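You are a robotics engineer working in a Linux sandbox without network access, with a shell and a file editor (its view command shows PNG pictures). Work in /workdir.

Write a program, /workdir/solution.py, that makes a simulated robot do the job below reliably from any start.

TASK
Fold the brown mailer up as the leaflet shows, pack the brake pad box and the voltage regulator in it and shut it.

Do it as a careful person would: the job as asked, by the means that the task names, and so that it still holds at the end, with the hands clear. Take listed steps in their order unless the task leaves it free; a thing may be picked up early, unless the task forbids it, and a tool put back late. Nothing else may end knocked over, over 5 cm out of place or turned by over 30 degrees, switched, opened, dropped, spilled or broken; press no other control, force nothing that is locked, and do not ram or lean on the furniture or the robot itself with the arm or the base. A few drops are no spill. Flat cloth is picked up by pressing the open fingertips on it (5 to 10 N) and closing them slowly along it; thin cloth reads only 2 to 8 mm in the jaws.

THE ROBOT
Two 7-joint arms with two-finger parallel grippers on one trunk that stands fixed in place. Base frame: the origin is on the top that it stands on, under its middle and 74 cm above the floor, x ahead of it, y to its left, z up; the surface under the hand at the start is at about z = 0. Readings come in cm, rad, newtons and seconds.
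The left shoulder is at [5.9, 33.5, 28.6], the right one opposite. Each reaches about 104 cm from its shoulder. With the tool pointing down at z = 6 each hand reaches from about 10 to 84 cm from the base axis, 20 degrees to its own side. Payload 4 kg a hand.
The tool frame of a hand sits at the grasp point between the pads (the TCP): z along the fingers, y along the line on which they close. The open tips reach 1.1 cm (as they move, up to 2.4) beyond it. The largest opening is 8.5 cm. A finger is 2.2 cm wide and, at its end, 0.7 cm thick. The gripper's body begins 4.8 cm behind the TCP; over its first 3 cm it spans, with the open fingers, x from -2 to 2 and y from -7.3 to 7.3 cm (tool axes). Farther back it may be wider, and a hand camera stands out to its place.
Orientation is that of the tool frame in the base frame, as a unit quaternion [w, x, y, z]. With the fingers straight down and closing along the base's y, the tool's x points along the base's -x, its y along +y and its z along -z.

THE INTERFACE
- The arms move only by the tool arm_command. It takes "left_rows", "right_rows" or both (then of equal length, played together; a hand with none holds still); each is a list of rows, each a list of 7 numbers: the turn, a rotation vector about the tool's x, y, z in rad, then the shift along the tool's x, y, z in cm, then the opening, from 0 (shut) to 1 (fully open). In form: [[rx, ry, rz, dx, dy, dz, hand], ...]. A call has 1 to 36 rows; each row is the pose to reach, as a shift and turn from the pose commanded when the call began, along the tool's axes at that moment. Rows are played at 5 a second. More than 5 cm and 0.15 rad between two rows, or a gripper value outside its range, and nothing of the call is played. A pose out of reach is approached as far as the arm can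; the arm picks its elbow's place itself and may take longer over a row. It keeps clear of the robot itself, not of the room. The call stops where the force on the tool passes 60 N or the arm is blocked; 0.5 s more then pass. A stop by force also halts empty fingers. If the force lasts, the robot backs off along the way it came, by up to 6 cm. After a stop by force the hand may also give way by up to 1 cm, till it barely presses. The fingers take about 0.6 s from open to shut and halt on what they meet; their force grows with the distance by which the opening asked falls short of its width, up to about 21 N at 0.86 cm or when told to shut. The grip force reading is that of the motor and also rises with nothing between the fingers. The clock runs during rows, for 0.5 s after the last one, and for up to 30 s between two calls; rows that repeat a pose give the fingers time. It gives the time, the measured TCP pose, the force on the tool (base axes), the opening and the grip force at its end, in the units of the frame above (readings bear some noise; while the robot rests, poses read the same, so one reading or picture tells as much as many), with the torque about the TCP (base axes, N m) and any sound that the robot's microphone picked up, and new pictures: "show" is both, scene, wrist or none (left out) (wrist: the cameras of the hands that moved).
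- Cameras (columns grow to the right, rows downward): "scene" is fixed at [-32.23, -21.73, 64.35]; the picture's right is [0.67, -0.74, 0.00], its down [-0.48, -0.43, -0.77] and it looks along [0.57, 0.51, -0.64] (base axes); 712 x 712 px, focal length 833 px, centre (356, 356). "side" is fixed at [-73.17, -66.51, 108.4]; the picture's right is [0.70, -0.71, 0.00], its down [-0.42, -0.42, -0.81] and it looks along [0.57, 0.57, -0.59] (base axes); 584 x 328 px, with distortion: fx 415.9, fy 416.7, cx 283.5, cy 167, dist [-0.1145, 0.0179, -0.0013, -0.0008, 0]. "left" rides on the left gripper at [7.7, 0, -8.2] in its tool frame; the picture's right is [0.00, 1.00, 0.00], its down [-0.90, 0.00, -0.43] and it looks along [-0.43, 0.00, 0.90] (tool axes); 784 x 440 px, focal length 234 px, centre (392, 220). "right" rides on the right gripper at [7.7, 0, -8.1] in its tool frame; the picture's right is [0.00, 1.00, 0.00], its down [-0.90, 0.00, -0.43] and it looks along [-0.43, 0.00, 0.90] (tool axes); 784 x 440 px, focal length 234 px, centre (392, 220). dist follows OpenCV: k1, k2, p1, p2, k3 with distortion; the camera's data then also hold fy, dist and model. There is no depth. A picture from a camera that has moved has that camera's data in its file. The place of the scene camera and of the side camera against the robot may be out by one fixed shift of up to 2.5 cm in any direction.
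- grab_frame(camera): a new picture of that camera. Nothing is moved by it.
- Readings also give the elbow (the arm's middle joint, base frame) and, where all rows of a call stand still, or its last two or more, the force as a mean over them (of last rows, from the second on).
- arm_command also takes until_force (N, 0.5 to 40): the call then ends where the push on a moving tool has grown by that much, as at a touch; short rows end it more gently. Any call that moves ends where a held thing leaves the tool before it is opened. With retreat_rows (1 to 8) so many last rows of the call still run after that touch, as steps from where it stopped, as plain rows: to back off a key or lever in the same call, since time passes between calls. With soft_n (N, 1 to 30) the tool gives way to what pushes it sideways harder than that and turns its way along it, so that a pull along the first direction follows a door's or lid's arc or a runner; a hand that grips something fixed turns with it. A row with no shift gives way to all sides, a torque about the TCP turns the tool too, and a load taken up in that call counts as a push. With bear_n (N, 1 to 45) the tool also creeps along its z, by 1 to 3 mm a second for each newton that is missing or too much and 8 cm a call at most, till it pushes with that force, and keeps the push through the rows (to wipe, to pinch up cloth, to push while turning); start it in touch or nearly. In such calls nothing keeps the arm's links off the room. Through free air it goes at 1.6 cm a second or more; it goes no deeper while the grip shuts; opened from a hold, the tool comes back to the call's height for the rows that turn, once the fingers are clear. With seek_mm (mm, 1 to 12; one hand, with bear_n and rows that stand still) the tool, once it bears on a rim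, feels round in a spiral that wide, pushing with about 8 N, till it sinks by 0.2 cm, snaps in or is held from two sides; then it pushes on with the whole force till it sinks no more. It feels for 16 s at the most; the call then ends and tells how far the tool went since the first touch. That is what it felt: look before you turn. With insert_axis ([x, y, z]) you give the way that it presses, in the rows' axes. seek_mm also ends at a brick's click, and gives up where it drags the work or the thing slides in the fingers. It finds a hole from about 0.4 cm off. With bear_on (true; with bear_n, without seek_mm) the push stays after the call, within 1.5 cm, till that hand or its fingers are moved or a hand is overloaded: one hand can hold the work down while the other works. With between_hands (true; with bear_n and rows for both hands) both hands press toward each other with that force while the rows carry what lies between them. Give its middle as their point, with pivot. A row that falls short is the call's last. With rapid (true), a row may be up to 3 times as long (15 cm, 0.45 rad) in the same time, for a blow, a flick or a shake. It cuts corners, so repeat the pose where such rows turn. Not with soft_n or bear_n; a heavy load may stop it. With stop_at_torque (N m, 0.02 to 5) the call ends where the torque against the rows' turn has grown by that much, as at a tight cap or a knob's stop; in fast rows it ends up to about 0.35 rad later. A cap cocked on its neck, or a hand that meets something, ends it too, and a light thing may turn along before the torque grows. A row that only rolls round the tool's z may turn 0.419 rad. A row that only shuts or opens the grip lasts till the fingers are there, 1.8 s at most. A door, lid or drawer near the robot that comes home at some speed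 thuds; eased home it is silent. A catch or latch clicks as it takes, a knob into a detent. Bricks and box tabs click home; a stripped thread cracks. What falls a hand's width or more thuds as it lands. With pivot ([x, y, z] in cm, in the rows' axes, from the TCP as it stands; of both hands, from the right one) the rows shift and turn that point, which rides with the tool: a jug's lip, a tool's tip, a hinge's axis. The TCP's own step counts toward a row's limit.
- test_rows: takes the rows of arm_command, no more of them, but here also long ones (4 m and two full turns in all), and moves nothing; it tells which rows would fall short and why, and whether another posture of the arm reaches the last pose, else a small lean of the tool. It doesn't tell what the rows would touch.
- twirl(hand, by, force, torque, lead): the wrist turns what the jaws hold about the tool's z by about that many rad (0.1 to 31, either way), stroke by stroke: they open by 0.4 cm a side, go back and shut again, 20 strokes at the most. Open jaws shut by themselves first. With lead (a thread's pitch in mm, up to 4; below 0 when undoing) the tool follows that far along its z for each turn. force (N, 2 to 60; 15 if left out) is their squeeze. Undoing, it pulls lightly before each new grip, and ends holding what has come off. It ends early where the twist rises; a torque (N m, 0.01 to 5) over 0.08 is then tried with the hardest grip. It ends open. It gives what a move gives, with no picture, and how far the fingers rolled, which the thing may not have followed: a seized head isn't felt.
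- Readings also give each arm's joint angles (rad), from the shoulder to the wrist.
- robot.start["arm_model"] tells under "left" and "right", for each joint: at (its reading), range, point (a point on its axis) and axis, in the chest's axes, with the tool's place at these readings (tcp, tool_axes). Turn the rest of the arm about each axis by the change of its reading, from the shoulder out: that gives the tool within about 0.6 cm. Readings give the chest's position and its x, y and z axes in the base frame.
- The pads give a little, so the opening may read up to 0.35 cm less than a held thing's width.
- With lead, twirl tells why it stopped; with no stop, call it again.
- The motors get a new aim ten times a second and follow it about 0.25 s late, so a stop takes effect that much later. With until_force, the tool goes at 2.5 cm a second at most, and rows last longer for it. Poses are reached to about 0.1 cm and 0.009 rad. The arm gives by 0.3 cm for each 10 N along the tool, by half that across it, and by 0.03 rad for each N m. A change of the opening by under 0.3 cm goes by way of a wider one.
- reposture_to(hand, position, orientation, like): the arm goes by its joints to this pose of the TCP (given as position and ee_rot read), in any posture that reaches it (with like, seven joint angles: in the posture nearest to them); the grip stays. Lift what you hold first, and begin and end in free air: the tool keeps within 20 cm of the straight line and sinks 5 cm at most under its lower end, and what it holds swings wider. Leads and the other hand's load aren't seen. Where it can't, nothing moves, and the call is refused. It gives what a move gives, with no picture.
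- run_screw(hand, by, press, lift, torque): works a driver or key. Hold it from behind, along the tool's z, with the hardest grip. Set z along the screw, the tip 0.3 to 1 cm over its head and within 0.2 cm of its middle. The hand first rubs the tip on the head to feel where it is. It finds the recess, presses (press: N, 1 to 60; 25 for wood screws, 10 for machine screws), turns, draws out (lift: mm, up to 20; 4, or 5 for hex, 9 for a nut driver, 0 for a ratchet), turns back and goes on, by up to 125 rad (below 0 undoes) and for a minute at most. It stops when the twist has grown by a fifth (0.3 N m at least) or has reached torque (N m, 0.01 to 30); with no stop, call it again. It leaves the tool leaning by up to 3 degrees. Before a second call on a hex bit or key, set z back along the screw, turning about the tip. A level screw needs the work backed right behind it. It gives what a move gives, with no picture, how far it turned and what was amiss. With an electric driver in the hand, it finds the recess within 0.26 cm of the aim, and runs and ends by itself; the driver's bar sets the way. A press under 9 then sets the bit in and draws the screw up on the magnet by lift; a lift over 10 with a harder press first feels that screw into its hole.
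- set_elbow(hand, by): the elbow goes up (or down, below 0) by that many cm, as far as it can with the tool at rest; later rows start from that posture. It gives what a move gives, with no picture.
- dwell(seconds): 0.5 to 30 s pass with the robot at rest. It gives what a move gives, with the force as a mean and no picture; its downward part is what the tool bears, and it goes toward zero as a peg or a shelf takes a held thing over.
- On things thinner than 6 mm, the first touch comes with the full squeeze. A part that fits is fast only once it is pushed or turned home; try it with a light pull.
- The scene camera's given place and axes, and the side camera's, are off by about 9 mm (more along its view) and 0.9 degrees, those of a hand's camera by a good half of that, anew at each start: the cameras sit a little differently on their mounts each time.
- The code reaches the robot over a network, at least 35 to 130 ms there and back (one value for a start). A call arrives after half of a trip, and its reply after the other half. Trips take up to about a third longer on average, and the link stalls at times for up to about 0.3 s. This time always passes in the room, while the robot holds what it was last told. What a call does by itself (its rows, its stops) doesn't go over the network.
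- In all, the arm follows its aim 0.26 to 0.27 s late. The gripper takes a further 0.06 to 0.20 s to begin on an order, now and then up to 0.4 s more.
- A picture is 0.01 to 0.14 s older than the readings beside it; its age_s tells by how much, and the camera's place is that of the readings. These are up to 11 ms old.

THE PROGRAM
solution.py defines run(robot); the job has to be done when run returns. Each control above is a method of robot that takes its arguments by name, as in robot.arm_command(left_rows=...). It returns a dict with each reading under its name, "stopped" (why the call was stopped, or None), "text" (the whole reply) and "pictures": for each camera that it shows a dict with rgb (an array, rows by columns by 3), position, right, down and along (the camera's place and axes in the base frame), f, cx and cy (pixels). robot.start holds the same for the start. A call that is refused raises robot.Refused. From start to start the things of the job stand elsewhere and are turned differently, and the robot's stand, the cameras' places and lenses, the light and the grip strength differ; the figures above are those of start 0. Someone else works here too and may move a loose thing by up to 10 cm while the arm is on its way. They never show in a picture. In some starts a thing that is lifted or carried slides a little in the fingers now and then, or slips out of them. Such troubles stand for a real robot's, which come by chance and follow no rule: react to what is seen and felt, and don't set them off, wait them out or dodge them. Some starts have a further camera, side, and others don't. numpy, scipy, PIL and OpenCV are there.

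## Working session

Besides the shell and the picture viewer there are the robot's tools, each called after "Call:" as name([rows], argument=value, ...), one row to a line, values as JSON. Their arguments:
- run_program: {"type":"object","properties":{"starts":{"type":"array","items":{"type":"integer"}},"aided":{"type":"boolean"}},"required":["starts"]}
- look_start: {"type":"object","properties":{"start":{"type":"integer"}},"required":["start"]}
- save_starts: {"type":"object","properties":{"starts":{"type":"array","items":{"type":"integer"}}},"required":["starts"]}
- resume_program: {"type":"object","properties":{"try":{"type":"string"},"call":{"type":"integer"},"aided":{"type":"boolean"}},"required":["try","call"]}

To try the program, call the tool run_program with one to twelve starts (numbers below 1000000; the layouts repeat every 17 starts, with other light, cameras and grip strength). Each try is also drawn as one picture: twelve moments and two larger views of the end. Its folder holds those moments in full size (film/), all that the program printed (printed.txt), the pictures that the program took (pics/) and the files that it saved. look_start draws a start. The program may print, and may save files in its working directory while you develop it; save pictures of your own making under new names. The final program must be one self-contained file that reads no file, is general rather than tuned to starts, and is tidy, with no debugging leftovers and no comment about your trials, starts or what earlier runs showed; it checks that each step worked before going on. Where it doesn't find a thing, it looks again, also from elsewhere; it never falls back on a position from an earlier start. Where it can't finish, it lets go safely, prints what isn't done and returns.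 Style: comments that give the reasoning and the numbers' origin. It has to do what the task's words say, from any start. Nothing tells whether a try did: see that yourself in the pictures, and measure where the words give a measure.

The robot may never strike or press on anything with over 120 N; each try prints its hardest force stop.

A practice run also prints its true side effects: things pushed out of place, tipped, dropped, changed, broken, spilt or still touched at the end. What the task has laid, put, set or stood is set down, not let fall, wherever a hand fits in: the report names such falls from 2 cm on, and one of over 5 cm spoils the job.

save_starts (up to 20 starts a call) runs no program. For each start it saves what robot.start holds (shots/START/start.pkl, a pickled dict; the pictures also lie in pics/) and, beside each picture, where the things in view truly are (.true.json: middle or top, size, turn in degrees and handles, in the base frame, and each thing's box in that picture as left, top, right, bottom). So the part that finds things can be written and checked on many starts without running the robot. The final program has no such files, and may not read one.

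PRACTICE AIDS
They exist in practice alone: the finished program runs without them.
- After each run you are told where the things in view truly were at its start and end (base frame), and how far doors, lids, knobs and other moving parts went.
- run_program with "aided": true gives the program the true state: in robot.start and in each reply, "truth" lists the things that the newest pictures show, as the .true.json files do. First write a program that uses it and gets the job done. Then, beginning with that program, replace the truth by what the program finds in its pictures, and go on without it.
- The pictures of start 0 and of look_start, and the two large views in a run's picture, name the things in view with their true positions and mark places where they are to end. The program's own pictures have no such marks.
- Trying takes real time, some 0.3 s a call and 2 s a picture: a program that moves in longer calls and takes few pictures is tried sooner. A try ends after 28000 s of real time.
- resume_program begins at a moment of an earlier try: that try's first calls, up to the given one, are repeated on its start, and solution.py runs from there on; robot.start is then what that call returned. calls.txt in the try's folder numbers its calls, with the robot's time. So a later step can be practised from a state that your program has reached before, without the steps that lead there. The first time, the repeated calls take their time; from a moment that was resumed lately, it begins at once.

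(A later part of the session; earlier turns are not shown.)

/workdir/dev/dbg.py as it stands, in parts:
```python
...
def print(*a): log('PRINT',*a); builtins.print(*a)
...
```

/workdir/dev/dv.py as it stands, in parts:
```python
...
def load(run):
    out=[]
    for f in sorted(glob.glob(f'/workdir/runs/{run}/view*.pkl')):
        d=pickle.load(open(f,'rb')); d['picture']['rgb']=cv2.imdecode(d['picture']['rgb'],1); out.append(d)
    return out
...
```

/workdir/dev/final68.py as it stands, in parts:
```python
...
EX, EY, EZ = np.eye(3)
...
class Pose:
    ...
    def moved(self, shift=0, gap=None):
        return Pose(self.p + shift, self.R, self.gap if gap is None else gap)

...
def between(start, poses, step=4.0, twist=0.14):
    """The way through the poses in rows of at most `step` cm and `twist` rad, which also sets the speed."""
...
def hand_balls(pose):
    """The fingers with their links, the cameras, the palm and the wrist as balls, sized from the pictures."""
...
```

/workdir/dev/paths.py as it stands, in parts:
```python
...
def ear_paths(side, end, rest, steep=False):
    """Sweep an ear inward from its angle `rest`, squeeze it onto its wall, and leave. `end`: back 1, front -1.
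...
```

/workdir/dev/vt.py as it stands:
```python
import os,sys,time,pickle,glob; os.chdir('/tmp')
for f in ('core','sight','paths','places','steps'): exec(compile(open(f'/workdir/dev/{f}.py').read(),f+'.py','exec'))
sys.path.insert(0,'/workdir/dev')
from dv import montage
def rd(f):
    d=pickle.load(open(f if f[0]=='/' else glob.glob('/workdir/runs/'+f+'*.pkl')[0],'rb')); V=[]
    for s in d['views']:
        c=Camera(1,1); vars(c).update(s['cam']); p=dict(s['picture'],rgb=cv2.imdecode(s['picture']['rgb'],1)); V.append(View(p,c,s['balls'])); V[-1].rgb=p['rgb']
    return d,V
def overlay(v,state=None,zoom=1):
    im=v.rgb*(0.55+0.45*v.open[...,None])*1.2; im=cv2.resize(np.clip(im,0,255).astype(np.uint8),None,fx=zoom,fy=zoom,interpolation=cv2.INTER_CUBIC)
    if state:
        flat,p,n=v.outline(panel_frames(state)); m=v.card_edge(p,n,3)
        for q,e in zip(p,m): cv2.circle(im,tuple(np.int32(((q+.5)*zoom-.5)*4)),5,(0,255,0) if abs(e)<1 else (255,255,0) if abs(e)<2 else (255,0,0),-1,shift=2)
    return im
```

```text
truly, at the start (base frame, cm): brown mailer middle [14.3, 16.2, 0.2], turned -65.0 degrees; brake pad box middle [34.1, -12.3, 0.9], turned 97.0 degrees; brown mailer inside top [14.7, 16.4, 0.3], turned -65.0 degrees; voltage regulator middle [26.4, 38.2, 0.9], turned 170.0 degrees; mailer leaflet middle [51.4, 20.3, 13.3], turned -84.0 degrees; brown mailer right lid wing middle [33.4, 14.0, 0.2], turned to 0.0 degrees (shut 90.0, open 0.0); brown mailer right back ear middle [26.2, 9.9, 0.2], turned to 0.0 degrees (shut 90.0, open 0.0); brown mailer right inner wall middle [22.2, -0.9, 0.2], turned to -0.0 degrees (shut 90.0, open 0.0); brown mailer right wall top middle [20.8, 2.1, 0.2], turned to -0.0 degrees (shut 90.0, open 0.0); brown mailer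 right outer wall middle [19.3, 5.3, 0.2], turned to -0.0 degrees (shut 90.0, open 0.0); red plug middle [23.2, -11.4, 0.7], turned -90.0 degrees; brown mailer lid middle [29.3, 23.1, 0.2], turned to -0.0 degrees (shut 90.0, open 0.0); brown mailer back wall middle [21.9, 19.7, 0.2], turned to -0.0 degrees (shut 90.0, open 0.0); brown mailer tuck flap middle [36.3, 26.3, 0.2], turned to -0.0 degrees (shut 90.0, open 0.0); red plug middle [23.2, -16.6, 0.7], turned -90.0 degrees; brown mailer right front ear middle [11.4, 3.0, 0.2], turned to -0.0 degrees (shut 90.0, open 0.0)
truly, at the end (base frame, cm): brown mailer middle [24.7, 19.6, 0.2], turned -90.0 degrees; brake pad box middle [25.2, 23.0, 1.2], turned -178.0 degrees; brown mailer inside top [25.1, 19.6, 0.3], turned -90.0 degrees; voltage regulator middle [25.3, 15.8, 1.2], turned 180.0 degrees; red plug middle [23.2, -11.4, 0.7], turned -90.0 degrees; red plug middle [23.2, -16.6, 0.7], turned -90.0 degrees; brown mailer left wall top middle [24.7, 28.1, 6.4], turned to 94.1 degrees (shut 90.0, open 0.0); brown mailer right wall top middle [24.7, 11.0, 6.4], turned to 92.7 degrees (shut 90.0, open 0.0); blue plug middle [23.2, -19.9, 0.7], turned -90.0 degrees; brown mailer left back ear middle [27.5, 28.1, 3.1], turned to 89.5 degrees (shut 90.0, open 0.0); blue plug middle [23.2, -25.1, 0.7], turned -90.0 degrees; brown mailer left outer wall middle [24.7, 28.4, 3.3], turned to 89.6 degrees (shut 90.0, open 0.0); brown mailer right back ear middle [27.5, 11.1, 3.1], turned to 89.5 degrees (shut 90.0, open 0.0); brown mailer right outer wall middle [24.7, 10.7, 3.3], turned to 89.6 degrees (shut 90.0, open 0.0); brown mailer left lid wing middle [24.9, 26.8, 4.0], turned to 101.3 degrees (shut 90.0, open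 0.0); brown mailer left inner wall middle [24.7, 27.7, 3.3], turned to 85.3 degrees (shut 90.0, open 0.0)
truly, parts that move: brown mailer right lid wing turns from 90 (shut) to 0 (open) degrees: 0 at the start, 0 to 172 on the way, 101.4 at the end; brown mailer right back ear turns from 90 (shut) to 0 (open) degrees: 0 at the start, -62.8 to 172 on the way, 89.5 at the end; brown mailer right inner wall turns from 90 (shut) to 0 (open) degrees: -0 at the start, -0 to 109.6 on the way, 86.6 at the end; brown mailer right wall top turns from 90 (shut) to 0 (open) degrees: -0 at the start, -0 to 95.6 on the way, 92.7 at the end; brown mailer right outer wall turns from 90 (shut) to 0 (open) degrees: -0 at the start, -0 to 90.7 on the way, 89.6 at the end; brown mailer lid turns from 90 (shut) to 0 (open) degrees: -0 at the start, -46.9 to 91.5 on the way, 91.4 at the end; brown mailer back wall turns from 90 (shut) to 0 (open) degrees: -0 at the start, -0.1 to 159.5 on the way, 91.2 at the end; brown mailer tuck flap turns from 90 (shut) to 0 (open) degrees: -0 at the start, -28.8 to 110.8 on the way, 88 at the end
The mailer is folded, packed and shut.

start 352: the program ran to its end; ended at 1427 s after 547 calls; force stops 1, the hardest at 63 N; side effects: none; picture: runs/068_start352/film.png
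truly, at the start (base frame, cm): brown mailer middle [11.5, 16.7, 0.2], turned -113.0 degrees; brake pad box middle [28.8, -4.2, 0.9], turned 29.0 degrees; brown mailer inside top [11.9, 16.5, 0.3], turned -113.0 degrees; voltage regulator middle [33.8, 36.3, 0.9], turned 81.0 degrees; mailer leaflet middle [49.6, 12.8, 13.3], turned -86.0 degrees; brown mailer tuck flap middle [33.9, 7.3, 0.2], turned to -0.0 degrees (shut 90.0, open 0.0); brown mailer right lid wing middle [22.8, 1.1, 0.2], turned to 0.0 degrees (shut 90.0, open 0.0); brown mailer lid middle [26.7, 10.3, 0.2], turned to -0.0 degrees (shut 90.0, open 0.0); red plug middle [23.2, -11.4, 0.7], turned -90.0 degrees; brown mailer left lid wing middle [30.6, 19.5, 0.2], turned to 0.0 degrees (shut 90.0, open 0.0); red plug middle [23.2, -16.6, 0.7], turned -90.0 degrees; brown mailer back wall middle [19.2, 13.4, 0.2], turned to -0.0 degrees (shut 90.0, open 0.0); brown mailer right back ear middle [14.9, 3.6, 0.2], turned to 0.0 degrees (shut 90.0, open 0.0); blue plug middle [23.2, -19.9, 0.7], turned -90.0 degrees; brown mailer left back ear middle [23.2, 23.4, 0.2], turned to 0.0 degrees (shut 90.0, open 0.0); blue plug middle [23.2, -25.1, 0.7], turned -90.0 degrees
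truly, at the end (base frame, cm): brown mailer middle [25.1, 19.2, 0.2], turned -90.0 degrees; brake pad box middle [25.4, 23.1, 1.2], turned 1.0 degrees; brown mailer inside top [25.5, 19.2, 0.3], turned -90.0 degrees; voltage regulator middle [25.2, 15.8, 1.2], turned -180.0 degrees; red plug middle [23.2, -11.4, 0.7], turned -90.0 degrees; red plug middle [23.2, -16.6, 0.7], turned -90.0 degrees; brown mailer right wall top middle [25.2, 10.7, 6.4], turned to 93.3 degrees (shut 90.0, open 0.0); brown mailer left wall top middle [25.1, 27.8, 6.4], turned to 93.7 degrees (shut 90.0, open 0.0); blue plug middle [23.2, -19.9, 0.7], turned -90.0 degrees; brown mailer left back ear middle [27.9, 27.8, 3.1], turned to 89.5 degrees (shut 90.0, open 0.0); brown mailer right back ear middle [28.0, 10.7, 3.1], turned to 89.5 degrees (shut 90.0, open 0.0); brown mailer right outer wall middle [25.2, 10.4, 3.3], turned to 89.6 degrees (shut 90.0, open 0.0); blue plug middle [23.2, -25.1, 0.7], turned -90.0 degrees; brown mailer left outer wall middle [25.1, 28.1, 3.3], turned to 89.6 degrees (shut 90.0, open 0.0); brown mailer right lid wing middle [25.3, 11.7, 3.9], turned to 93.4 degrees (shut 90.0, open 0.0); brown mailer left lid wing middle [25.3, 26.8, 3.9], turned to 94.0 degrees (shut 90.0, open 0.0)
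truly, parts that move: brown mailer tuck flap turns from 90 (shut) to 0 (open) degrees: -0 at the start, -28.2 to 110.2 on the way, 88 at the end; brown mailer right lid wing turns from 90 (shut) to 0 (open) degrees: 0 at the start, -0.1 to 172 on the way, 93.4 at the end; brown mailer lid turns from 90 (shut) to 0 (open) degrees: -0 at the start, -49.3 to 91.5 on the way, 91.4 at the end; brown mailer left lid wing turns from 90 (shut) to 0 (open) degrees: 0 at the start, -0.3 to 172 on the way, 94 at the end; brown mailer back wall turns from 90 (shut) to 0 (open) degrees: -0 at the start, -0.1 to 161.2 on the way, 91.2 at the end; brown mailer right back ear turns from 90 (shut) to 0 (open) degrees: 0 at the start, -68.4 to 172 on the way, 89.5 at the end; brown mailer left back ear turns from 90 (shut) to 0 (open) degrees: 0 at the start, -68.4 to 172 on the way, 89.5 at the end; brown mailer left inner wall turns from 90 (shut) to 0 (open) degrees: -0 at the start, -0 to 109.6 on the way, 85.7 at the end
Trying to set the brake pad box aside: stopped in row 11 (right hand): the held thing left the tool; the commanded pose is now the measured one
Trying to fold in the right back ear: stopped in row 19 (right hand): the force on the tool passed its limit at 63 N (the readings are from after the stop); the commanded pose is now the measured one
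The mailer is folded, packed and shut.

start 353: the program ran to its end; ended at 1258 s after 471 calls; force stops 0; side effects: none; picture: runs/068_start353/film.png
truly, at the start (base frame, cm): brown mailer middle [8.6, 17.5, 0.2], turned -80.0 degrees; brake pad box middle [34.3, -3.4, 0.9], turned -90.0 degrees; brown mailer inside top [9.0, 17.6, 0.3], turned -80.0 degrees; voltage regulator middle [26.8, 35.6, 0.9], turned -18.0 degrees; mailer leaflet middle [52.9, 17.0, 13.3], turned -95.0 degrees; brown mailer right lid wing middle [26.5, 10.5, 0.2], turned to 0.0 degrees (shut 90.0, open 0.0); red plug middle [23.2, -11.4, 0.7], turned -90.0 degrees; brown mailer tuck flap middle [32.5, 21.7, 0.2], turned to -0.0 degrees (shut 90.0, open 0.0); brown mailer right back ear middle [18.5, 8.3, 0.2], turned to 0.0 degrees (shut 90.0, open 0.0); brown mailer lid middle [24.8, 20.4, 0.2], turned to -0.0 degrees (shut 90.0, open 0.0); red plug middle [23.2, -16.6, 0.7], turned -90.0 degrees; brown mailer right inner wall middle [11.9, -1.1, 0.2], turned to -0.0 degrees (shut 90.0, open 0.0); blue plug middle [23.2, -19.9, 0.7], turned -90.0 degrees; brown mailer back wall middle [16.8, 19.0, 0.2], turned to -0.0 degrees (shut 90.0, open 0.0); brown mailer right outer wall middle [10.7, 5.7, 0.2], turned to -0.0 degrees (shut 90.0, open 0.0); blue plug middle [23.2, -25.1, 0.7], turned -90.0 degrees
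truly, at the end (base frame, cm): brown mailer middle [24.7, 19.3, 0.2], turned -90.0 degrees; brake pad box middle [25.1, 23.0, 1.2], turned 0.0 degrees; brown mailer inside top [25.1, 19.3, 0.3], turned -90.0 degrees; voltage regulator middle [25.5, 15.8, 1.2], turned 0.0 degrees; red plug middle [23.2, -11.4, 0.7], turned -90.0 degrees; red plug middle [23.2, -16.6, 0.7], turned -90.0 degrees; brown mailer right wall top middle [24.8, 10.8, 6.4], turned to 93.4 degrees (shut 90.0, open 0.0); brown mailer left wall top middle [24.7, 27.8, 6.4], turned to 93.9 degrees (shut 90.0, open 0.0); blue plug middle [23.2, -19.9, 0.7], turned -90.0 degrees; brown mailer right back ear middle [27.6, 10.8, 3.1], turned to 89.5 degrees (shut 90.0, open 0.0); brown mailer right outer wall middle [24.8, 10.5, 3.3], turned to 89.6 degrees (shut 90.0, open 0.0); blue plug middle [23.2, -25.1, 0.7], turned -90.0 degrees; brown mailer left back ear middle [27.5, 27.8, 3.1], turned to 89.5 degrees (shut 90.0, open 0.0); brown mailer right inner wall middle [24.8, 11.2, 3.3], turned to 85.9 degrees (shut 90.0, open 0.0); brown mailer right lid wing middle [24.9, 12.1, 4.0], turned to 101.1 degrees (shut 90.0, open 0.0); brown mailer left outer wall middle [24.7, 28.2, 3.3], turned to 89.6 degrees (shut 90.0, open 0.0)
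truly, parts that move: brown mailer right lid wing turns from 90 (shut) to 0 (open) degrees: 0 at the start, 0 to 172 on the way, 101.1 at the end; brown mailer tuck flap turns from 90 (shut) to 0 (open) degrees: -0 at the start, -28.7 to 109.1 on the way, 88 at the end; brown mailer right back ear turns from 90 (shut) to 0 (open) degrees: 0 at the start, -63.5 to 172 on the way, 89.5 at the end; brown mailer lid turns from 90 (shut) to 0 (open) degrees: -0 at the start, -47.8 to 91.5 on the way, 91.4 at the end; brown mailer right inner wall turns from 90 (shut) to 0 (open) degrees: -0 at the start, -0.1 to 109.6 on the way, 85.9 at the end; brown mailer back wall turns from 90 (shut) to 0 (open) degrees: -0 at the start, -0.1 to 159.8 on the way, 91.2 at the end; brown mailer right outer wall turns from 90 (shut) to 0 (open) degrees: -0 at the start, -0 to 90.7 on the way, 89.6 at the end; brown mailer left lid wing turns from 90 (shut) to 0 (open) degrees: 0 at the start, -0.7 to 172 on the way, 101.1 at the end
The mailer is folded, packed and shut.

start 354: the program ran to its end; ended at 1371 s after 530 calls; force stops 0; side effects: none; picture: runs/068_start354/film.png
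truly, at the start (base frame, cm): brown mailer middle [5.5, 15.7, 0.2], turned -98.0 degrees; brake pad box middle [30.2, 0.1, 0.9], turned 14.0 degrees; brown mailer inside top [5.9, 15.6, 0.3], turned -98.0 degrees; voltage regulator middle [20.7, 41.3, 0.9], turned 147.0 degrees; mailer leaflet middle [49.8, 18.6, 13.3], turned -86.0 degrees; brown mailer tuck flap middle [29.5, 12.4, 0.2], turned to -0.0 degrees (shut 90.0, open 0.0); brown mailer right lid wing middle [20.4, 3.5, 0.2], turned to 0.0 degrees (shut 90.0, open 0.0); brown mailer lid middle [21.8, 13.4, 0.2], turned to -0.0 degrees (shut 90.0, open 0.0); red plug middle [23.2, -11.4, 0.7], turned -90.0 degrees; brown mailer left lid wing middle [23.1, 23.3, 0.2], turned to 0.0 degrees (shut 90.0, open 0.0); brown mailer back wall middle [13.7, 14.5, 0.2], turned to -0.0 degrees (shut 90.0, open 0.0); brown mailer right back ear middle [12.1, 3.9, 0.2], turned to 0.0 degrees (shut 90.0, open 0.0); red plug middle [23.2, -16.6, 0.7], turned -90.0 degrees; blue plug middle [23.2, -19.9, 0.7], turned -90.0 degrees; brown mailer left back ear middle [15.0, 25.2, 0.2], turned to 0.0 degrees (shut 90.0, open 0.0)
truly, at the end (base frame, cm): brown mailer middle [24.9, 19.2, 0.2], turned -90.0 degrees; brake pad box middle [25.5, 22.9, 1.2], turned 1.0 degrees; brown mailer inside top [25.3, 19.2, 0.3], turned -90.0 degrees; voltage regulator middle [25.2, 15.7, 1.2], turned -180.0 degrees; red plug middle [23.2, -11.4, 0.7], turned -90.0 degrees; red plug middle [23.2, -16.6, 0.7], turned -90.0 degrees; brown mailer right wall top middle [24.9, 10.6, 6.4], turned to 93.5 degrees (shut 90.0, open 0.0); brown mailer left wall top middle [24.8, 27.7, 6.4], turned to 94.2 degrees (shut 90.0, open 0.0);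 blue plug middle [23.2, -19.9, 0.7], turned -90.0 degrees; brown mailer left back ear middle [27.6, 27.7, 3.1], turned to 89.5 degrees (shut 90.0, open 0.0); brown mailer right back ear middle [27.8, 10.7, 3.1], turned to 89.5 degrees (shut 90.0, open 0.0); blue plug middle [23.2, -25.1, 0.7], turned -90.0 degrees; brown mailer right outer wall middle [24.9, 10.3, 3.3], turned to 89.6 degrees (shut 90.0, open 0.0); brown mailer left outer wall middle [24.8, 28.0, 3.3], turned to 89.6 degrees (shut 90.0, open 0.0); brown mailer right inner wall middle [24.9, 11.0, 3.3], turned to 85.9 degrees (shut 90.0, open 0.0); brown mailer left lid wing middle [25.0, 26.4, 4.0], turned to 101.3 degrees (shut 90.0, open 0.0)
truly, parts that move: brown mailer tuck flap turns from 90 (shut) to 0 (open) degrees: -0 at the start, -28.7 to 109.4 on the way, 88 at the end; brown mailer right lid wing turns from 90 (shut) to 0 (open) degrees: 0 at the start, 0 to 172 on the way, 101.2 at the end; brown mailer lid turns from 90 (shut) to 0 (open) degrees: -0 at the start, -45 to 91.5 on the way, 91.4 at the end; brown mailer left lid wing turns from 90 (shut) to 0 (open) degrees: 0 at the start, -0.2 to 172 on the way, 101.3 at the end; brown mailer back wall turns from 90 (shut) to 0 (open) degrees: -0 at the start, -0.1 to 158 on the way, 91.2 at the end; brown mailer right back ear turns from 90 (shut) to 0 (open) degrees: 0 at the start, -58.1 to 172 on the way, 89.5 at the end; brown mailer left back ear turns from 90 (shut) to 0 (open) degrees: 0 at the start, -58.1 to 172 on the way, 89.5 at the end; brown mailer left inner wall turns from 90 (shut) to 0 (open) degrees: -0 at the start, -0 to 109.5 on the way, 85.2 at the end
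Trying to set the voltage regulator aside: stopped in row 8 (left hand): the held thing left the tool; the commanded pose is now the measured one
The mailer is folded, packed and shut.

start 355: the program ran to its end; ended at 1580 s after 609 calls; force stops 0; side effects: none; picture: runs/068_start355/film.png
truly, at the start (base frame, cm): brown mailer middle [10.2, 15.8, 0.2], turned -82.0 degrees; brake pad box middle [23.7, -4.9, 0.9], turned -17.0 degrees; brown mailer inside top [10.6, 15.9, 0.3], turned -82.0 degrees; voltage regulator middle [20.6, 40.4, 0.9], turned -83.0 degrees; mailer leaflet middle [48.5, 14.5, 13.3], turned -92.0 degrees; brown mailer right lid wing middle [27.8, 8.2, 0.2], turned to 0.0 degrees (shut 90.0, open 0.0); brown mailer tuck flap middle [34.1, 19.2, 0.2], turned to -0.0 degrees (shut 90.0, open 0.0); brown mailer right back ear middle [19.7, 6.3, 0.2], turned to 0.0 degrees (shut 90.0, open 0.0); red plug middle [23.2, -11.4, 0.7], turned -90.0 degrees; brown mailer lid middle [26.5, 18.1, 0.2], turned to -0.0 degrees (shut 90.0, open 0.0); red plug middle [23.2, -16.6, 0.7], turned -90.0 degrees; brown mailer back wall middle [18.4, 17.0, 0.2], turned to -0.0 degrees (shut 90.0, open 0.0); brown mailer right inner wall middle [12.8, -2.9, 0.2], turned to -0.0 degrees (shut 90.0, open 0.0); brown mailer right wall top middle [12.3, 0.5, 0.2], turned to -0.0 degrees (shut 90.0, open 0.0); blue plug middle [23.2, -19.9, 0.7], turned -90.0 degrees; brown mailer right outer wall middle [11.8, 3.9, 0.2], turned to -0.0 degrees (shut 90.0, open 0.0)
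truly, at the end (base frame, cm): brown mailer middle [25.1, 19.2, 0.2], turned -90.0 degrees; brake pad box middle [25.4, 23.1, 1.2], turned 1.0 degrees; voltage regulator middle [24.9, 16.0, 1.2], turned 179.0 degrees; red plug middle [23.2, -11.4, 0.7], turned -90.0 degrees; red plug middle [23.2, -16.6, 0.7], turned -90.0 degrees; brown mailer left wall top middle [25.1, 27.7, 6.4], turned to 93.8 degrees (shut 90.0, open 0.0); brown mailer right wall top middle [25.1, 10.7, 6.4], turned to 93.4 degrees (shut 90.0, open 0.0); blue plug middle [23.2, -19.9, 0.7], turned -90.0 degrees; brown mailer left back ear middle [28.0, 27.7, 3.1], turned to 89.5 degrees (shut 90.0, open 0.0); brown mailer right back ear middle [27.9, 10.7, 3.1], turned to 89.5 degrees (shut 90.0, open 0.0); brown mailer left outer wall middle [25.1, 28.1, 3.3], turned to 89.6 degrees (shut 90.0, open 0.0); brown mailer right outer wall middle [25.1, 10.3, 3.3], turned to 89.6 degrees (shut 90.0, open 0.0); brown mailer left lid wing middle [25.3, 26.8, 3.9], turned to 93.3 degrees (shut 90.0, open 0.0); blue plug middle [23.2, -25.1, 0.7], turned -90.0 degrees; brown mailer right lid wing middle [25.2, 11.7, 3.9], turned to 95.0 degrees (shut 90.0, open 0.0); brown mailer left inner wall middle [25.1, 27.3, 3.3], turned to 85.5 degrees (shut 90.0, open 0.0)
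truly, parts that move: brown mailer right lid wing turns from 90 (shut) to 0 (open) degrees: 0 at the start, 0 to 172 on the way, 95 at the end; brown mailer tuck flap turns from 90 (shut) to 0 (open) degrees: -0 at the start, -28.3 to 110.4 on the way, 88 at the end; brown mailer right back ear turns from 90 (shut) to 0 (open) degrees: 0 at the start, -62.5 to 172 on the way, 89.5 at the end; brown mailer lid turns from 90 (shut) to 0 (open) degrees: -0 at the start, -47.7 to 91.5 on the way, 91.4 at the end; brown mailer back wall turns from 90 (shut) to 0 (open) degrees: -0 at the start, -0.1 to 159.4 on the way, 91.2 at the end; brown mailer right inner wall turns from 90 (shut) to 0 (open) degrees: -0 at the start, -0 to 109.7 on the way, 85.9 at the end; brown mailer right wall top turns from 90 (shut) to 0 (open) degrees: -0 at the start, -0 to 95.8 on the way, 93.4 at the end; brown mailer right outer wall turns from 90 (shut) to 0 (open) degrees: -0 at the start, -0 to 90.7 on the way, 89.6 at the end
Trying to set the voltage regulator aside: stopped in row 12 (left hand): the held thing left the tool; the commanded pose is now the measured one
Trying to pack the voltage regulator: stopped in row 7 (right hand): the held thing left the tool; the commanded pose is now the measured one
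Trying to pack the voltage regulator: stopped in row 8 (right hand): the held thing left the tool; the commanded pose is now the measured one
The mailer is folded, packed and shut.

start 356: the program ran to its end; ended at 1344 s after 517 calls; force stops 0; side effects: none; picture: runs/068_start356/film.png
truly, at the start (base frame, cm): brown mailer middle [8.2, 15.8, 0.2], turned -76.0 degrees; brake pad box middle [27.3, -1.5, 0.9], turned 12.0 degrees; voltage regulator middle [22.3, 37.2, 0.9], turned -36.0 degrees; mailer leaflet middle [48.5, 21.8, 13.3], turned -87.0 degrees; brown mailer right lid wing middle [26.6, 10.1, 0.2], turned to 0.0 degrees (shut 90.0, open 0.0); red plug middle [23.2, -11.4, 0.7], turned -90.0 degrees; brown mailer right back ear middle [18.7, 7.4, 0.2], turned to 0.0 degrees (shut 90.0, open 0.0); brown mailer tuck flap middle [31.7, 21.7, 0.2], turned to -0.0 degrees (shut 90.0, open 0.0); brown mailer lid middle [24.1, 19.8, 0.2], turned to -0.0 degrees (shut 90.0, open 0.0); red plug middle [23.2, -16.6, 0.7], turned -90.0 degrees; brown mailer right inner wall middle [12.8, -2.5, 0.2], turned to -0.0 degrees (shut 90.0, open 0.0); brown mailer right wall top middle [12.0, 0.8, 0.2], turned to -0.0 degrees (shut 90.0, open 0.0); blue plug middle [23.2, -19.9, 0.7], turned -90.0 degrees; brown mailer back wall middle [16.3, 17.8, 0.2], turned to -0.0 degrees (shut 90.0, open 0.0); brown mailer right outer wall middle [11.1, 4.2, 0.2], turned to -0.0 degrees (shut 90.0, open 0.0); blue plug middle [23.2, -25.1, 0.7], turned -90.0 degrees
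truly, at the end (base frame, cm): brown mailer middle [24.8, 19.4, 0.2], turned -90.0 degrees; brake pad box middle [25.3, 22.9, 1.2], turned 0.0 degrees; brown mailer inside top [25.2, 19.4, 0.3], turned -90.0 degrees; voltage regulator middle [26.1, 15.6, 1.2], turned -1.0 degrees; red plug middle [23.2, -11.4, 0.7], turned -90.0 degrees; red plug middle [23.2, -16.6, 0.7], turned -90.0 degrees; brown mailer left wall top middle [24.8, 27.9, 6.4], turned to 93.7 degrees (shut 90.0, open 0.0); brown mailer right wall top middle [24.8, 10.9, 6.4], turned to 92.9 degrees (shut 90.0, open 0.0); blue plug middle [23.2, -19.9, 0.7], turned -90.0 degrees; brown mailer left back ear middle [27.7, 27.9, 3.1], turned to 89.5 degrees (shut 90.0, open 0.0); brown mailer left outer wall middle [24.8, 28.3, 3.3], turned to 89.6 degrees (shut 90.0, open 0.0); brown mailer right back ear middle [27.6, 10.9, 3.1], turned to 89.5 degrees (shut 90.0, open 0.0); brown mailer left lid wing middle [25.0, 26.7, 4.0], turned to 101.2 degrees (shut 90.0, open 0.0); blue plug middle [23.2, -25.1, 0.7], turned -90.0 degrees; brown mailer left inner wall middle [24.8, 27.6, 3.3], turned to 85.6 degrees (shut 90.0, open 0.0); brown mailer right outer wall middle [24.7, 10.6, 3.3], turned to 89.6 degrees (shut 90.0, open 0.0)
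truly, parts that move: brown mailer right lid wing turns from 90 (shut) to 0 (open) degrees: 0 at the start, -1.3 to 172 on the way, 93.1 at the end; brown mailer right back ear turns from 90 (shut) to 0 (open) degrees: 0 at the start, -55.9 to 172 on the way, 89.5 at the end; brown mailer tuck flap turns from 90 (shut) to 0 (open) degrees: -0 at the start, -28.5 to 109.6 on the way, 88 at the end; brown mailer lid turns from 90 (shut) to 0 (open) degrees: -0 at the start, -46.2 to 91.5 on the way, 91.4 at the end; brown mailer right inner wall turns from 90 (shut) to 0 (open) degrees: -0 at the start, -0 to 109.4 on the way, 86.5 at the end; brown mailer right wall top turns from 90 (shut) to 0 (open) degrees: -0 at the start, -0 to 94.4 on the way, 92.9 at the end; brown mailer back wall turns from 90 (shut) to 0 (open) degrees: -0 at the start, -0.1 to 157.6 on the way, 91.2 at the end; brown mailer right outer wall turns from 90 (shut) to 0 (open) degrees: -0 at the start, -0 to 90.7 on the way, 89.6 at the end
Trying to pack the brake pad box: stopped in row 14 (right hand): the held thing left the tool; the commanded pose is now the measured one
The mailer is folded, packed and shut.
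```

```bash
cd /workdir/dev; grep -n "^SQUEEZE" -B3 -A32 paths.py; cat > t25.py <<'E'
exec(open('/workdir/dev/vt.py').read())
sw,sq,lv=ear_paths(-1,1,-29)
a=sw[0].moved(4*EZ)
for name,p,step in (('sweep',sw,.8),('squeeze',sq,.35),('leave',lv,.4)):
    r=between(a,p,step); a=r[-1]; print(name,len(r))
    for k,q in enumerate(r,1):
        if 14<=k<=21:
            b=hand_balls(q); lo=np.argmin(b[:,2]-b[:,3]); print('  ',k,q.p.round(2),round(q.gap,2),'lowest',(b[lo,2]-b[lo,3]).round(2),b[lo].round(1))
E
python3 t25.py; grep -l "passed its limit" ../runs/0[56]*/printed.txt; grep -h -A14 "^STEP.*right back ear" ../runs/065_start103/log.txt | cut -c1-200
```

```text
88-
89-
90-# Doubles a small flap over onto its wall, as (inner tip, outer tip, place along the wall), from the crease.
91:SQUEEZE = [(3.0, 3.0, 0.4), (2.6, -1.5, 0.4), (2.6, -1.5, -0.8), (2.4, -0.5, -2), (2.0, -0.3, -3.3), (1.0, -0.2, -3.5)]
92-
93-
94-def ear_paths(side, end, rest, steep=False):
95-    """Sweep an ear inward from its angle `rest`, squeeze it onto its wall, and leave. `end`: back 1, front -1.
96-    The hand comes low from the side, or `steep` where that would bring its wrist too near its shoulder."""
97-    slope = 78 if steep else 30
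98-    out, inward = side * EY, -end * EX
99-    R = turn(side * EX, slope - 90) @ down(-out)
100-    hinge = vec(end * (HALF_X + MID), side * EAR_Y, 1.8)
101-    thick = FINGER * sin(slope)
102-
103-    def from_side(a, y, shy=0.0):
104-        """Far behind the ear the hand is `shy` (0 to 1) of what stands there: it rolls, swings inward and rises."""
105-        turned = turn(EZ, side * end * 12 * shy) @ turn(R[:, 2], side * end * 40 * shy) @ R
106-        return tip_at(hinge + a * inward + y * out + 1.8 * shy * EZ, turned, 0)
107-
108-    def from_above(angle):
109-        point = hinge + turn(EZ, side * end * angle) @ (3.9 * out - thick * inward)
110-        return tip_at(point, turn(EZ, side * end * (max(angle, -25) - 90)) @ R, 0)
111-
112-    def jaws(a, b, y):
113-        return tip_at(hinge + (a + b) / 2 * inward + (y + thick) * out + thick * EZ * np.clip(-y, 0, 1), R, a - b)
114-
115-    if steep:
116-        first = from_above(rest - 20)
117-        sweep = [first.moved(6 * EZ), first] + [from_above(a) for a in range(-20, 81, 20)]
118-    else:
119-        first = from_side(4.67 * sin(rest) - 2.1, 2.6, 1)
120-        sweep = [first.back(4), first] + [from_side(*a) for a in ((-1.2, 3.5, 0.45), (0.6, 3.6), (2, 3), (3, 2))]
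121-    squeeze = [jaws(*a) for a in SQUEEZE + 4 * [(0.4, 0.4, -3.5)]]
122-    leave = [jaws(*a) for a in 4 * [(1.1, -0.3, -3.5)] + [(2.6, 0.1, -2.8), (3, 0.1, -0.5), (3, 0, 2)]]
123-    return sweep, squeeze, leave + [leave[-1].back(6)]
sweep 22
   14 [  6.89 -13.85   4.  ] 0.0 lowest 1.89 [  6.9 -12.5   2.3   0.4]
   15 [  6.31 -14.04   3.81] 0.0 lowest 1.71 [  6.3 -12.7   2.1   0.4]
   16 [  5.77 -14.08   3.54] 0.0 lowest 1.45 [  5.6 -12.7   1.9   0.4]
   17 [  5.24 -14.11   3.27] 0.0 lowest 1.21 [  5.  -12.8   1.6   0.4]
   18 [  4.7  -14.15   3.  ] 0.0 lowest 0.97 [  5.1 -12.8   1.4   0.4]
   19 [  4.   -13.85   3.  ] 0.0 lowest 0.97 [  4.4 -12.5   1.4   0.4]
   20 [  3.3  -13.55   3.  ] 0.0 lowest 0.97 [  3.7 -12.2   1.4   0.4]
   21 [  2.8  -13.05   3.  ] 0.0 lowest 0.97 [  3.2 -11.7   1.4   0.4]
squeeze 31
   14 [  4.75 -10.77   3.14] 4.1 lowest 1.19 [ 7.2 -9.5  1.6  0.4]
   15 [  4.75 -10.47   3.25] 4.1 lowest 1.3 [ 7.2 -9.2  1.7  0.4]
   16 [  4.75 -10.17   3.36] 4.1 lowest 1.41 [ 7.2 -8.9  1.8  0.4]
   17 [ 4.65 -9.9   3.4 ] 3.8 lowest 1.44 [ 7.  -8.6  1.9  0.4]
   18 [ 4.55 -9.63  3.45] 3.5 lowest 1.46 [ 6.7 -8.3  1.9  0.4]
   19 [ 4.45 -9.35  3.49] 3.2 lowest 1.49 [ 6.5 -8.   1.9  0.4]
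   20 [ 4.35 -9.08  3.53] 2.9 lowest 1.52 [ 6.2 -7.7  1.9  0.4]
   21 [ 4.38 -8.76  3.54] 2.75 lowest 1.52 [ 6.2 -7.4  1.9  0.4]
leave 37
   14 [  3.75 -10.58   3.26] 2.9 lowest 1.25 [ 5.6 -9.2  1.7  0.4]
   15 [  3.76 -10.93   3.22] 2.91 lowest 1.21 [ 5.6 -9.6  1.6  0.4]
   16 [  3.76 -11.29   3.18] 2.93 lowest 1.17 [ 5.6 -9.9  1.6  0.4]
   17 [  3.77 -11.65   3.14] 2.94 lowest 1.13 [  5.6 -10.3   1.6   0.4]
   18 [  3.78 -12.     3.1 ] 2.96 lowest 1.09 [  5.7 -10.7   1.5   0.4]
   19 [  3.79 -12.36   3.06] 2.97 lowest 1.05 [  5.7 -11.    1.5   0.4]
   20 [  3.79 -12.71   3.02] 2.99 lowest 1.01 [  5.7 -11.4   1.4   0.4]
   21 [  3.8  -13.07   2.98] 3.0 lowest 0.97 [  5.7 -11.7   1.4   0.4]
../runs/060_start19/printed.txt
../runs/060_start53/printed.txt
../runs/068_start343/printed.txt
../runs/068_start352/printed.txt
STEP 217 fold in the right back ear 531.0 1157
  218 park:365 R [33.1 -10 31.9] w0.00   | 
  220 travel:406 R [36.9 0.9 10.7] w0.00   | 
  223 LOOK q[0.83] 28.4 17.4 0  ERR 0.10 -0.02 0.16 rFe-11
  224 approach:1485 R [37 1 10.8] w0.00   | 
  225 double_over:1739 R [30.8 4.8 3 ] w0.00   |  rBe=69
  226 double_over:1740 R [33.4 9.8 3.6] F[2 -3 1] w0.83   |  B=86 L=-31 rBe=172
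  227 double_over:1742 R [32.3 -0.5 5.8] w2.91   | box 28.2 17.4 -1 B=82 rBe=102
  228 double_over:1742 R [32.3 -0.8 6 ] w2.91   | 
  229 park:365 R [32.9 -9.9 32 ] w2.91   |  L=-22
STEP 229 fold in the left front ear 573.8 1251
  230 lift:338 L [30.7 24.9 2 ] err[0 -0.01 -1.34] w8.50   | 
  231 park:365 L [34 48.1 31.9] w8.50   | 
  232 park:365 R [33 -9.9 32 ] w8.50   | 
  234 travel:406 R [29.9 10.1 9.4] w8.50   | 
```

```bash
cd /workdir/runs; for s in 343 352; do echo == $s; python3 - <<E
L=[l.split() for l in open('068_start$s/calls.txt')]
t=0;o=[]
for l in L:
    o.append(f"{l[0]}:{l[3][0]}{float(l[1])-t:.1f}"); t=float(l[1])
print(' '.join(o[150:262]))
E
done; python3 - <<E
L=[l.split() for l in open('065_start103/calls.txt')]
t=0;o=[]
for l in L:
    o.append(f"{l[0]}:{l[3][0]}{float(l[1])-t:.1f}"); t=float(l[1])
import re
n=int(re.search(r'STEP (\d+) fold in the right front',open('065_start103/log.txt').read()).group(1))
print('ref',' '.join(o[n:n+24]))
E
```

```text
== 343
151:a1.2 152:g0.1 153:g0.1 154:g0.1 155:a3.0 156:a0.9 157:a3.5 158:a1.2 159:r12.4 160:a3.2 161:g0.0 162:g0.2 163:g0.1 164:a1.0 165:a4.4 166:a1.0 167:a2.4 168:a3.2 169:g0.1 170:g0.1 171:g0.1 172:r1.5 173:a2.8 174:g0.0 175:g0.2 176:g0.1 177:a1.2 178:a3.8 179:a2.2 180:a1.8 181:r3.2 182:a2.7 183:g0.1 184:g0.2 185:g0.0 186:a1.1 187:a6.9 188:a12.1 189:a7.8 190:a2.6 191:a1.3 192:r8.3 193:a2.2 194:g0.1 195:g0.2 196:g0.1 197:a1.0 198:a4.3 199:a2.2 200:a2.1 201:a2.2 202:a3.7 203:a2.6 204:r8.3 205:a2.4 206:a0.9 207:g0.1 208:a2.5 209:r13.3 210:a2.3 211:a1.0 212:g0.1 213:a2.5 214:g0.1 215:r15.7 216:a2.9 217:g0.1 218:g0.1 219:g0.1 220:a1.1 221:a3.8 222:a2.2 223:a2.4 224:r9.3 225:a3.2 226:g0.1 227:g0.1 228:g0.1 229:a1.1 230:a4.7 231:a12.0 232:a9.2 233:a0.8 234:a3.5 235:a1.0 236:a3.3 237:a2.2 238:r16.1 239:a2.8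 240:g0.0 241:g0.2 242:g0.1 243:a1.0 244:a3.8 245:a2.2 246:a2.6 247:r3.3 248:a3.3 249:g0.1 250:g0.1 251:g0.2 252:a1.0 253:a5.0 254:a12.0 255:a8.0 256:a0.8 257:a3.6 258:a1.2 259:r14.4 260:a2.4 261:g0.1 262:g0.1
== 352
151:a2.9 152:g0.2 153:g0.2 154:g0.0 155:a1.0 156:a3.8 157:a2.2 158:r7.9 159:a3.0 160:g0.1 161:g0.1 162:g0.1 163:a1.0 164:a1.5 165:a2.3 166:a3.0 167:a1.8 168:a1.7 169:a1.6 170:a1.6 171:a2.4 172:a2.7 173:a0.8 174:a4.0 175:a4.2 176:a5.5 177:a3.0 178:a1.3 179:g0.1 180:g0.1 181:g0.1 182:a3.8 183:a1.0 184:a3.3 185:a2.5 186:r12.4 187:a3.0 188:g0.1 189:g0.1 190:g0.2 191:a1.0 192:a4.3 193:a0.9 194:a2.2 195:a3.2 196:g0.1 197:g0.1 198:g0.2 199:r1.4 200:a2.8 201:g0.0 202:g0.2 203:g0.1 204:a1.1 205:a3.7 206:a2.2 207:a1.6 208:r3.1 209:a2.6 210:g0.0 211:g0.2 212:g0.1 213:a1.1 214:a7.0 215:a11.7 216:a7.8 217:a2.4 218:a1.6 219:r8.3 220:a2.3 221:g0.1 222:g0.2 223:g0.1 224:a1.0 225:a4.4 226:a2.3 227:a2.1 228:a2.2 229:a3.1 230:a2.5 231:r8.2 232:a1.7 233:a1.0 234:g0.0 235:a2.0 236:r13.3 237:a1.7 238:a0.9 239:g0.1 240:a1.9 241:g0.0 242:r15.7 243:a2.9 244:g0.1 245:g0.1 246:g0.1 247:a1.0 248:a3.8 249:a2.1 250:a2.6 251:r9.1 252:a2.1 253:g0.1 254:g0.1 255:g0.1 256:a1.1 257:a4.5 258:a12.5 259:a8.2 260:a3.4 261:a1.0 262:a3.3
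ref 183:a1.0 184:a3.5 185:a1.6 186:r12.5 187:a3.0 188:g0.1 189:g0.2 190:g0.2 191:a1.1 192:a4.0 193:a1.0 194:a2.2 195:a4.0 196:g0.1 197:g0.2 198:g0.2 199:r1.5 200:a3.0 201:g0.0 202:g0.3 203:g0.1 204:a1.1 205:a3.9 206:a2.2
```

```bash
cd /workdir/runs; python3 - <<'E'
from PIL import Image
import glob
im=Image.new('RGB',(784*2,440*2))
for r,(s,calls) in enumerate(((343,(196,207)),(352,(223,234)))):
    g=[int(l.split()[0]) for l in open(f'068_start{s}/calls.txt') if 'grab' in l]
    fs=[f for f in sorted(glob.glob(f'068_start{s}/pics/*.png')) if '/000_' not in f]
    print(len(g),len(fs))
    for c,call in enumerate(calls):
        f=fs[g.index(call)]; print(f); im.paste(Image.open(f),(784*c,440*r))
im.save('/tmp/m.png')
E
```

```text
117 117
068_start343/pics/222_right.png
068_start343/pics/234_right.png
123 123
068_start352/pics/251_right.png
068_start352/pics/262_right.png
```

View /tmp/m.png

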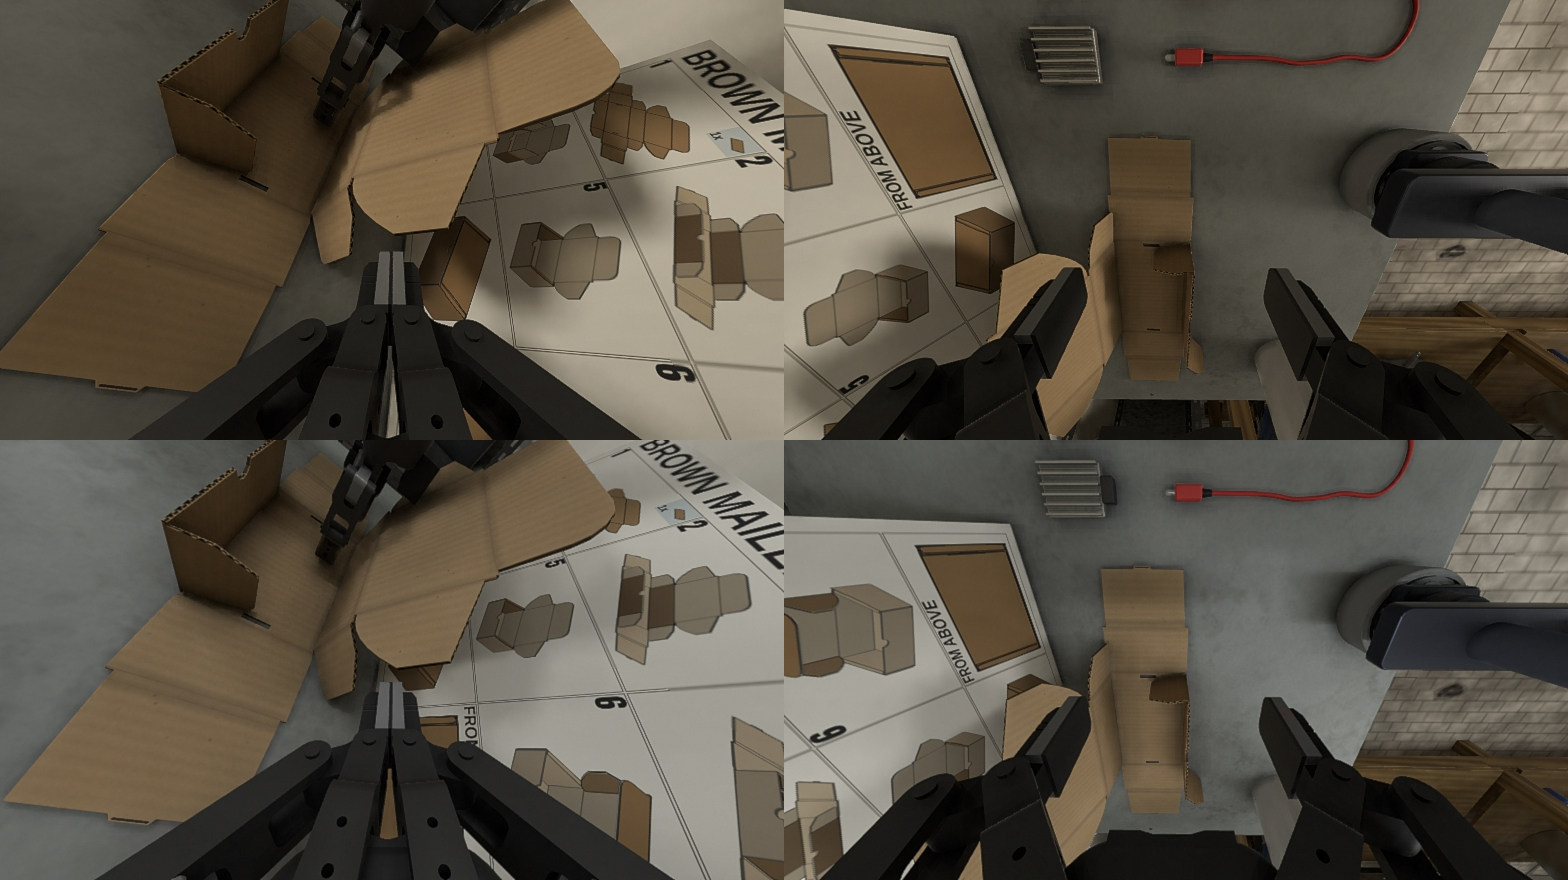

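```bash
cd /workdir; cmp solution.py runs/068_start356/solution.py && echo same; grep -c "pickle\|truth" solution.py; grep -l "left the tool" runs/068_*/printed.txt | wc -l; grep -h "left the tool" runs/068_*/printed.txt | wc -l; grep -l "left the tool" runs/066_*/printed.txt | wc -l; python3 - <<'E'
from PIL import Image
import glob,json
im=Image.new('RGB',(4*300,3*230))
for k,r in enumerate(sorted(glob.glob('/workdir/runs/068_*'))):
    fs=[f for f in sorted(glob.glob(r+'/pics/*_left.png')) if abs(json.load(open(f[:-3]+'json'))['position'][2]-28.2)<1]
    im.paste(Image.open(fs[-1]).crop((230,190,554,438)).resize((300,230),Image.LANCZOS),(300*(k%4),230*(k//4)))
im.save('/tmp/ends.png')
E
```

```text
same
0
4
6
5
```

View /tmp/ends.png

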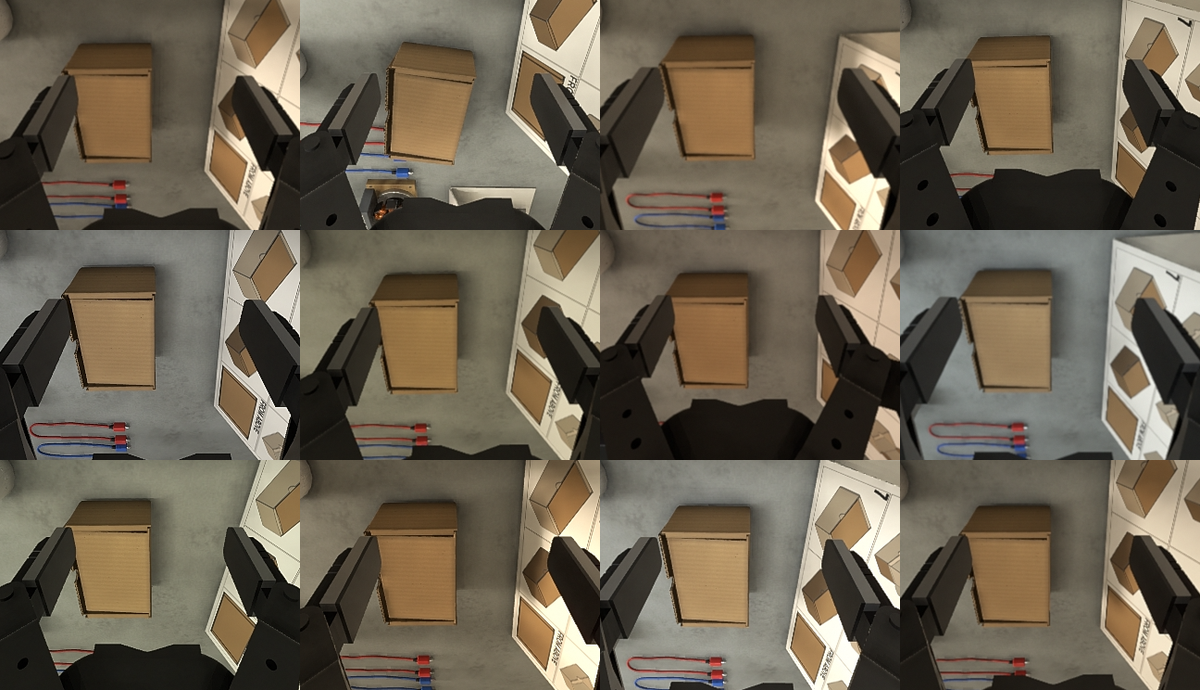

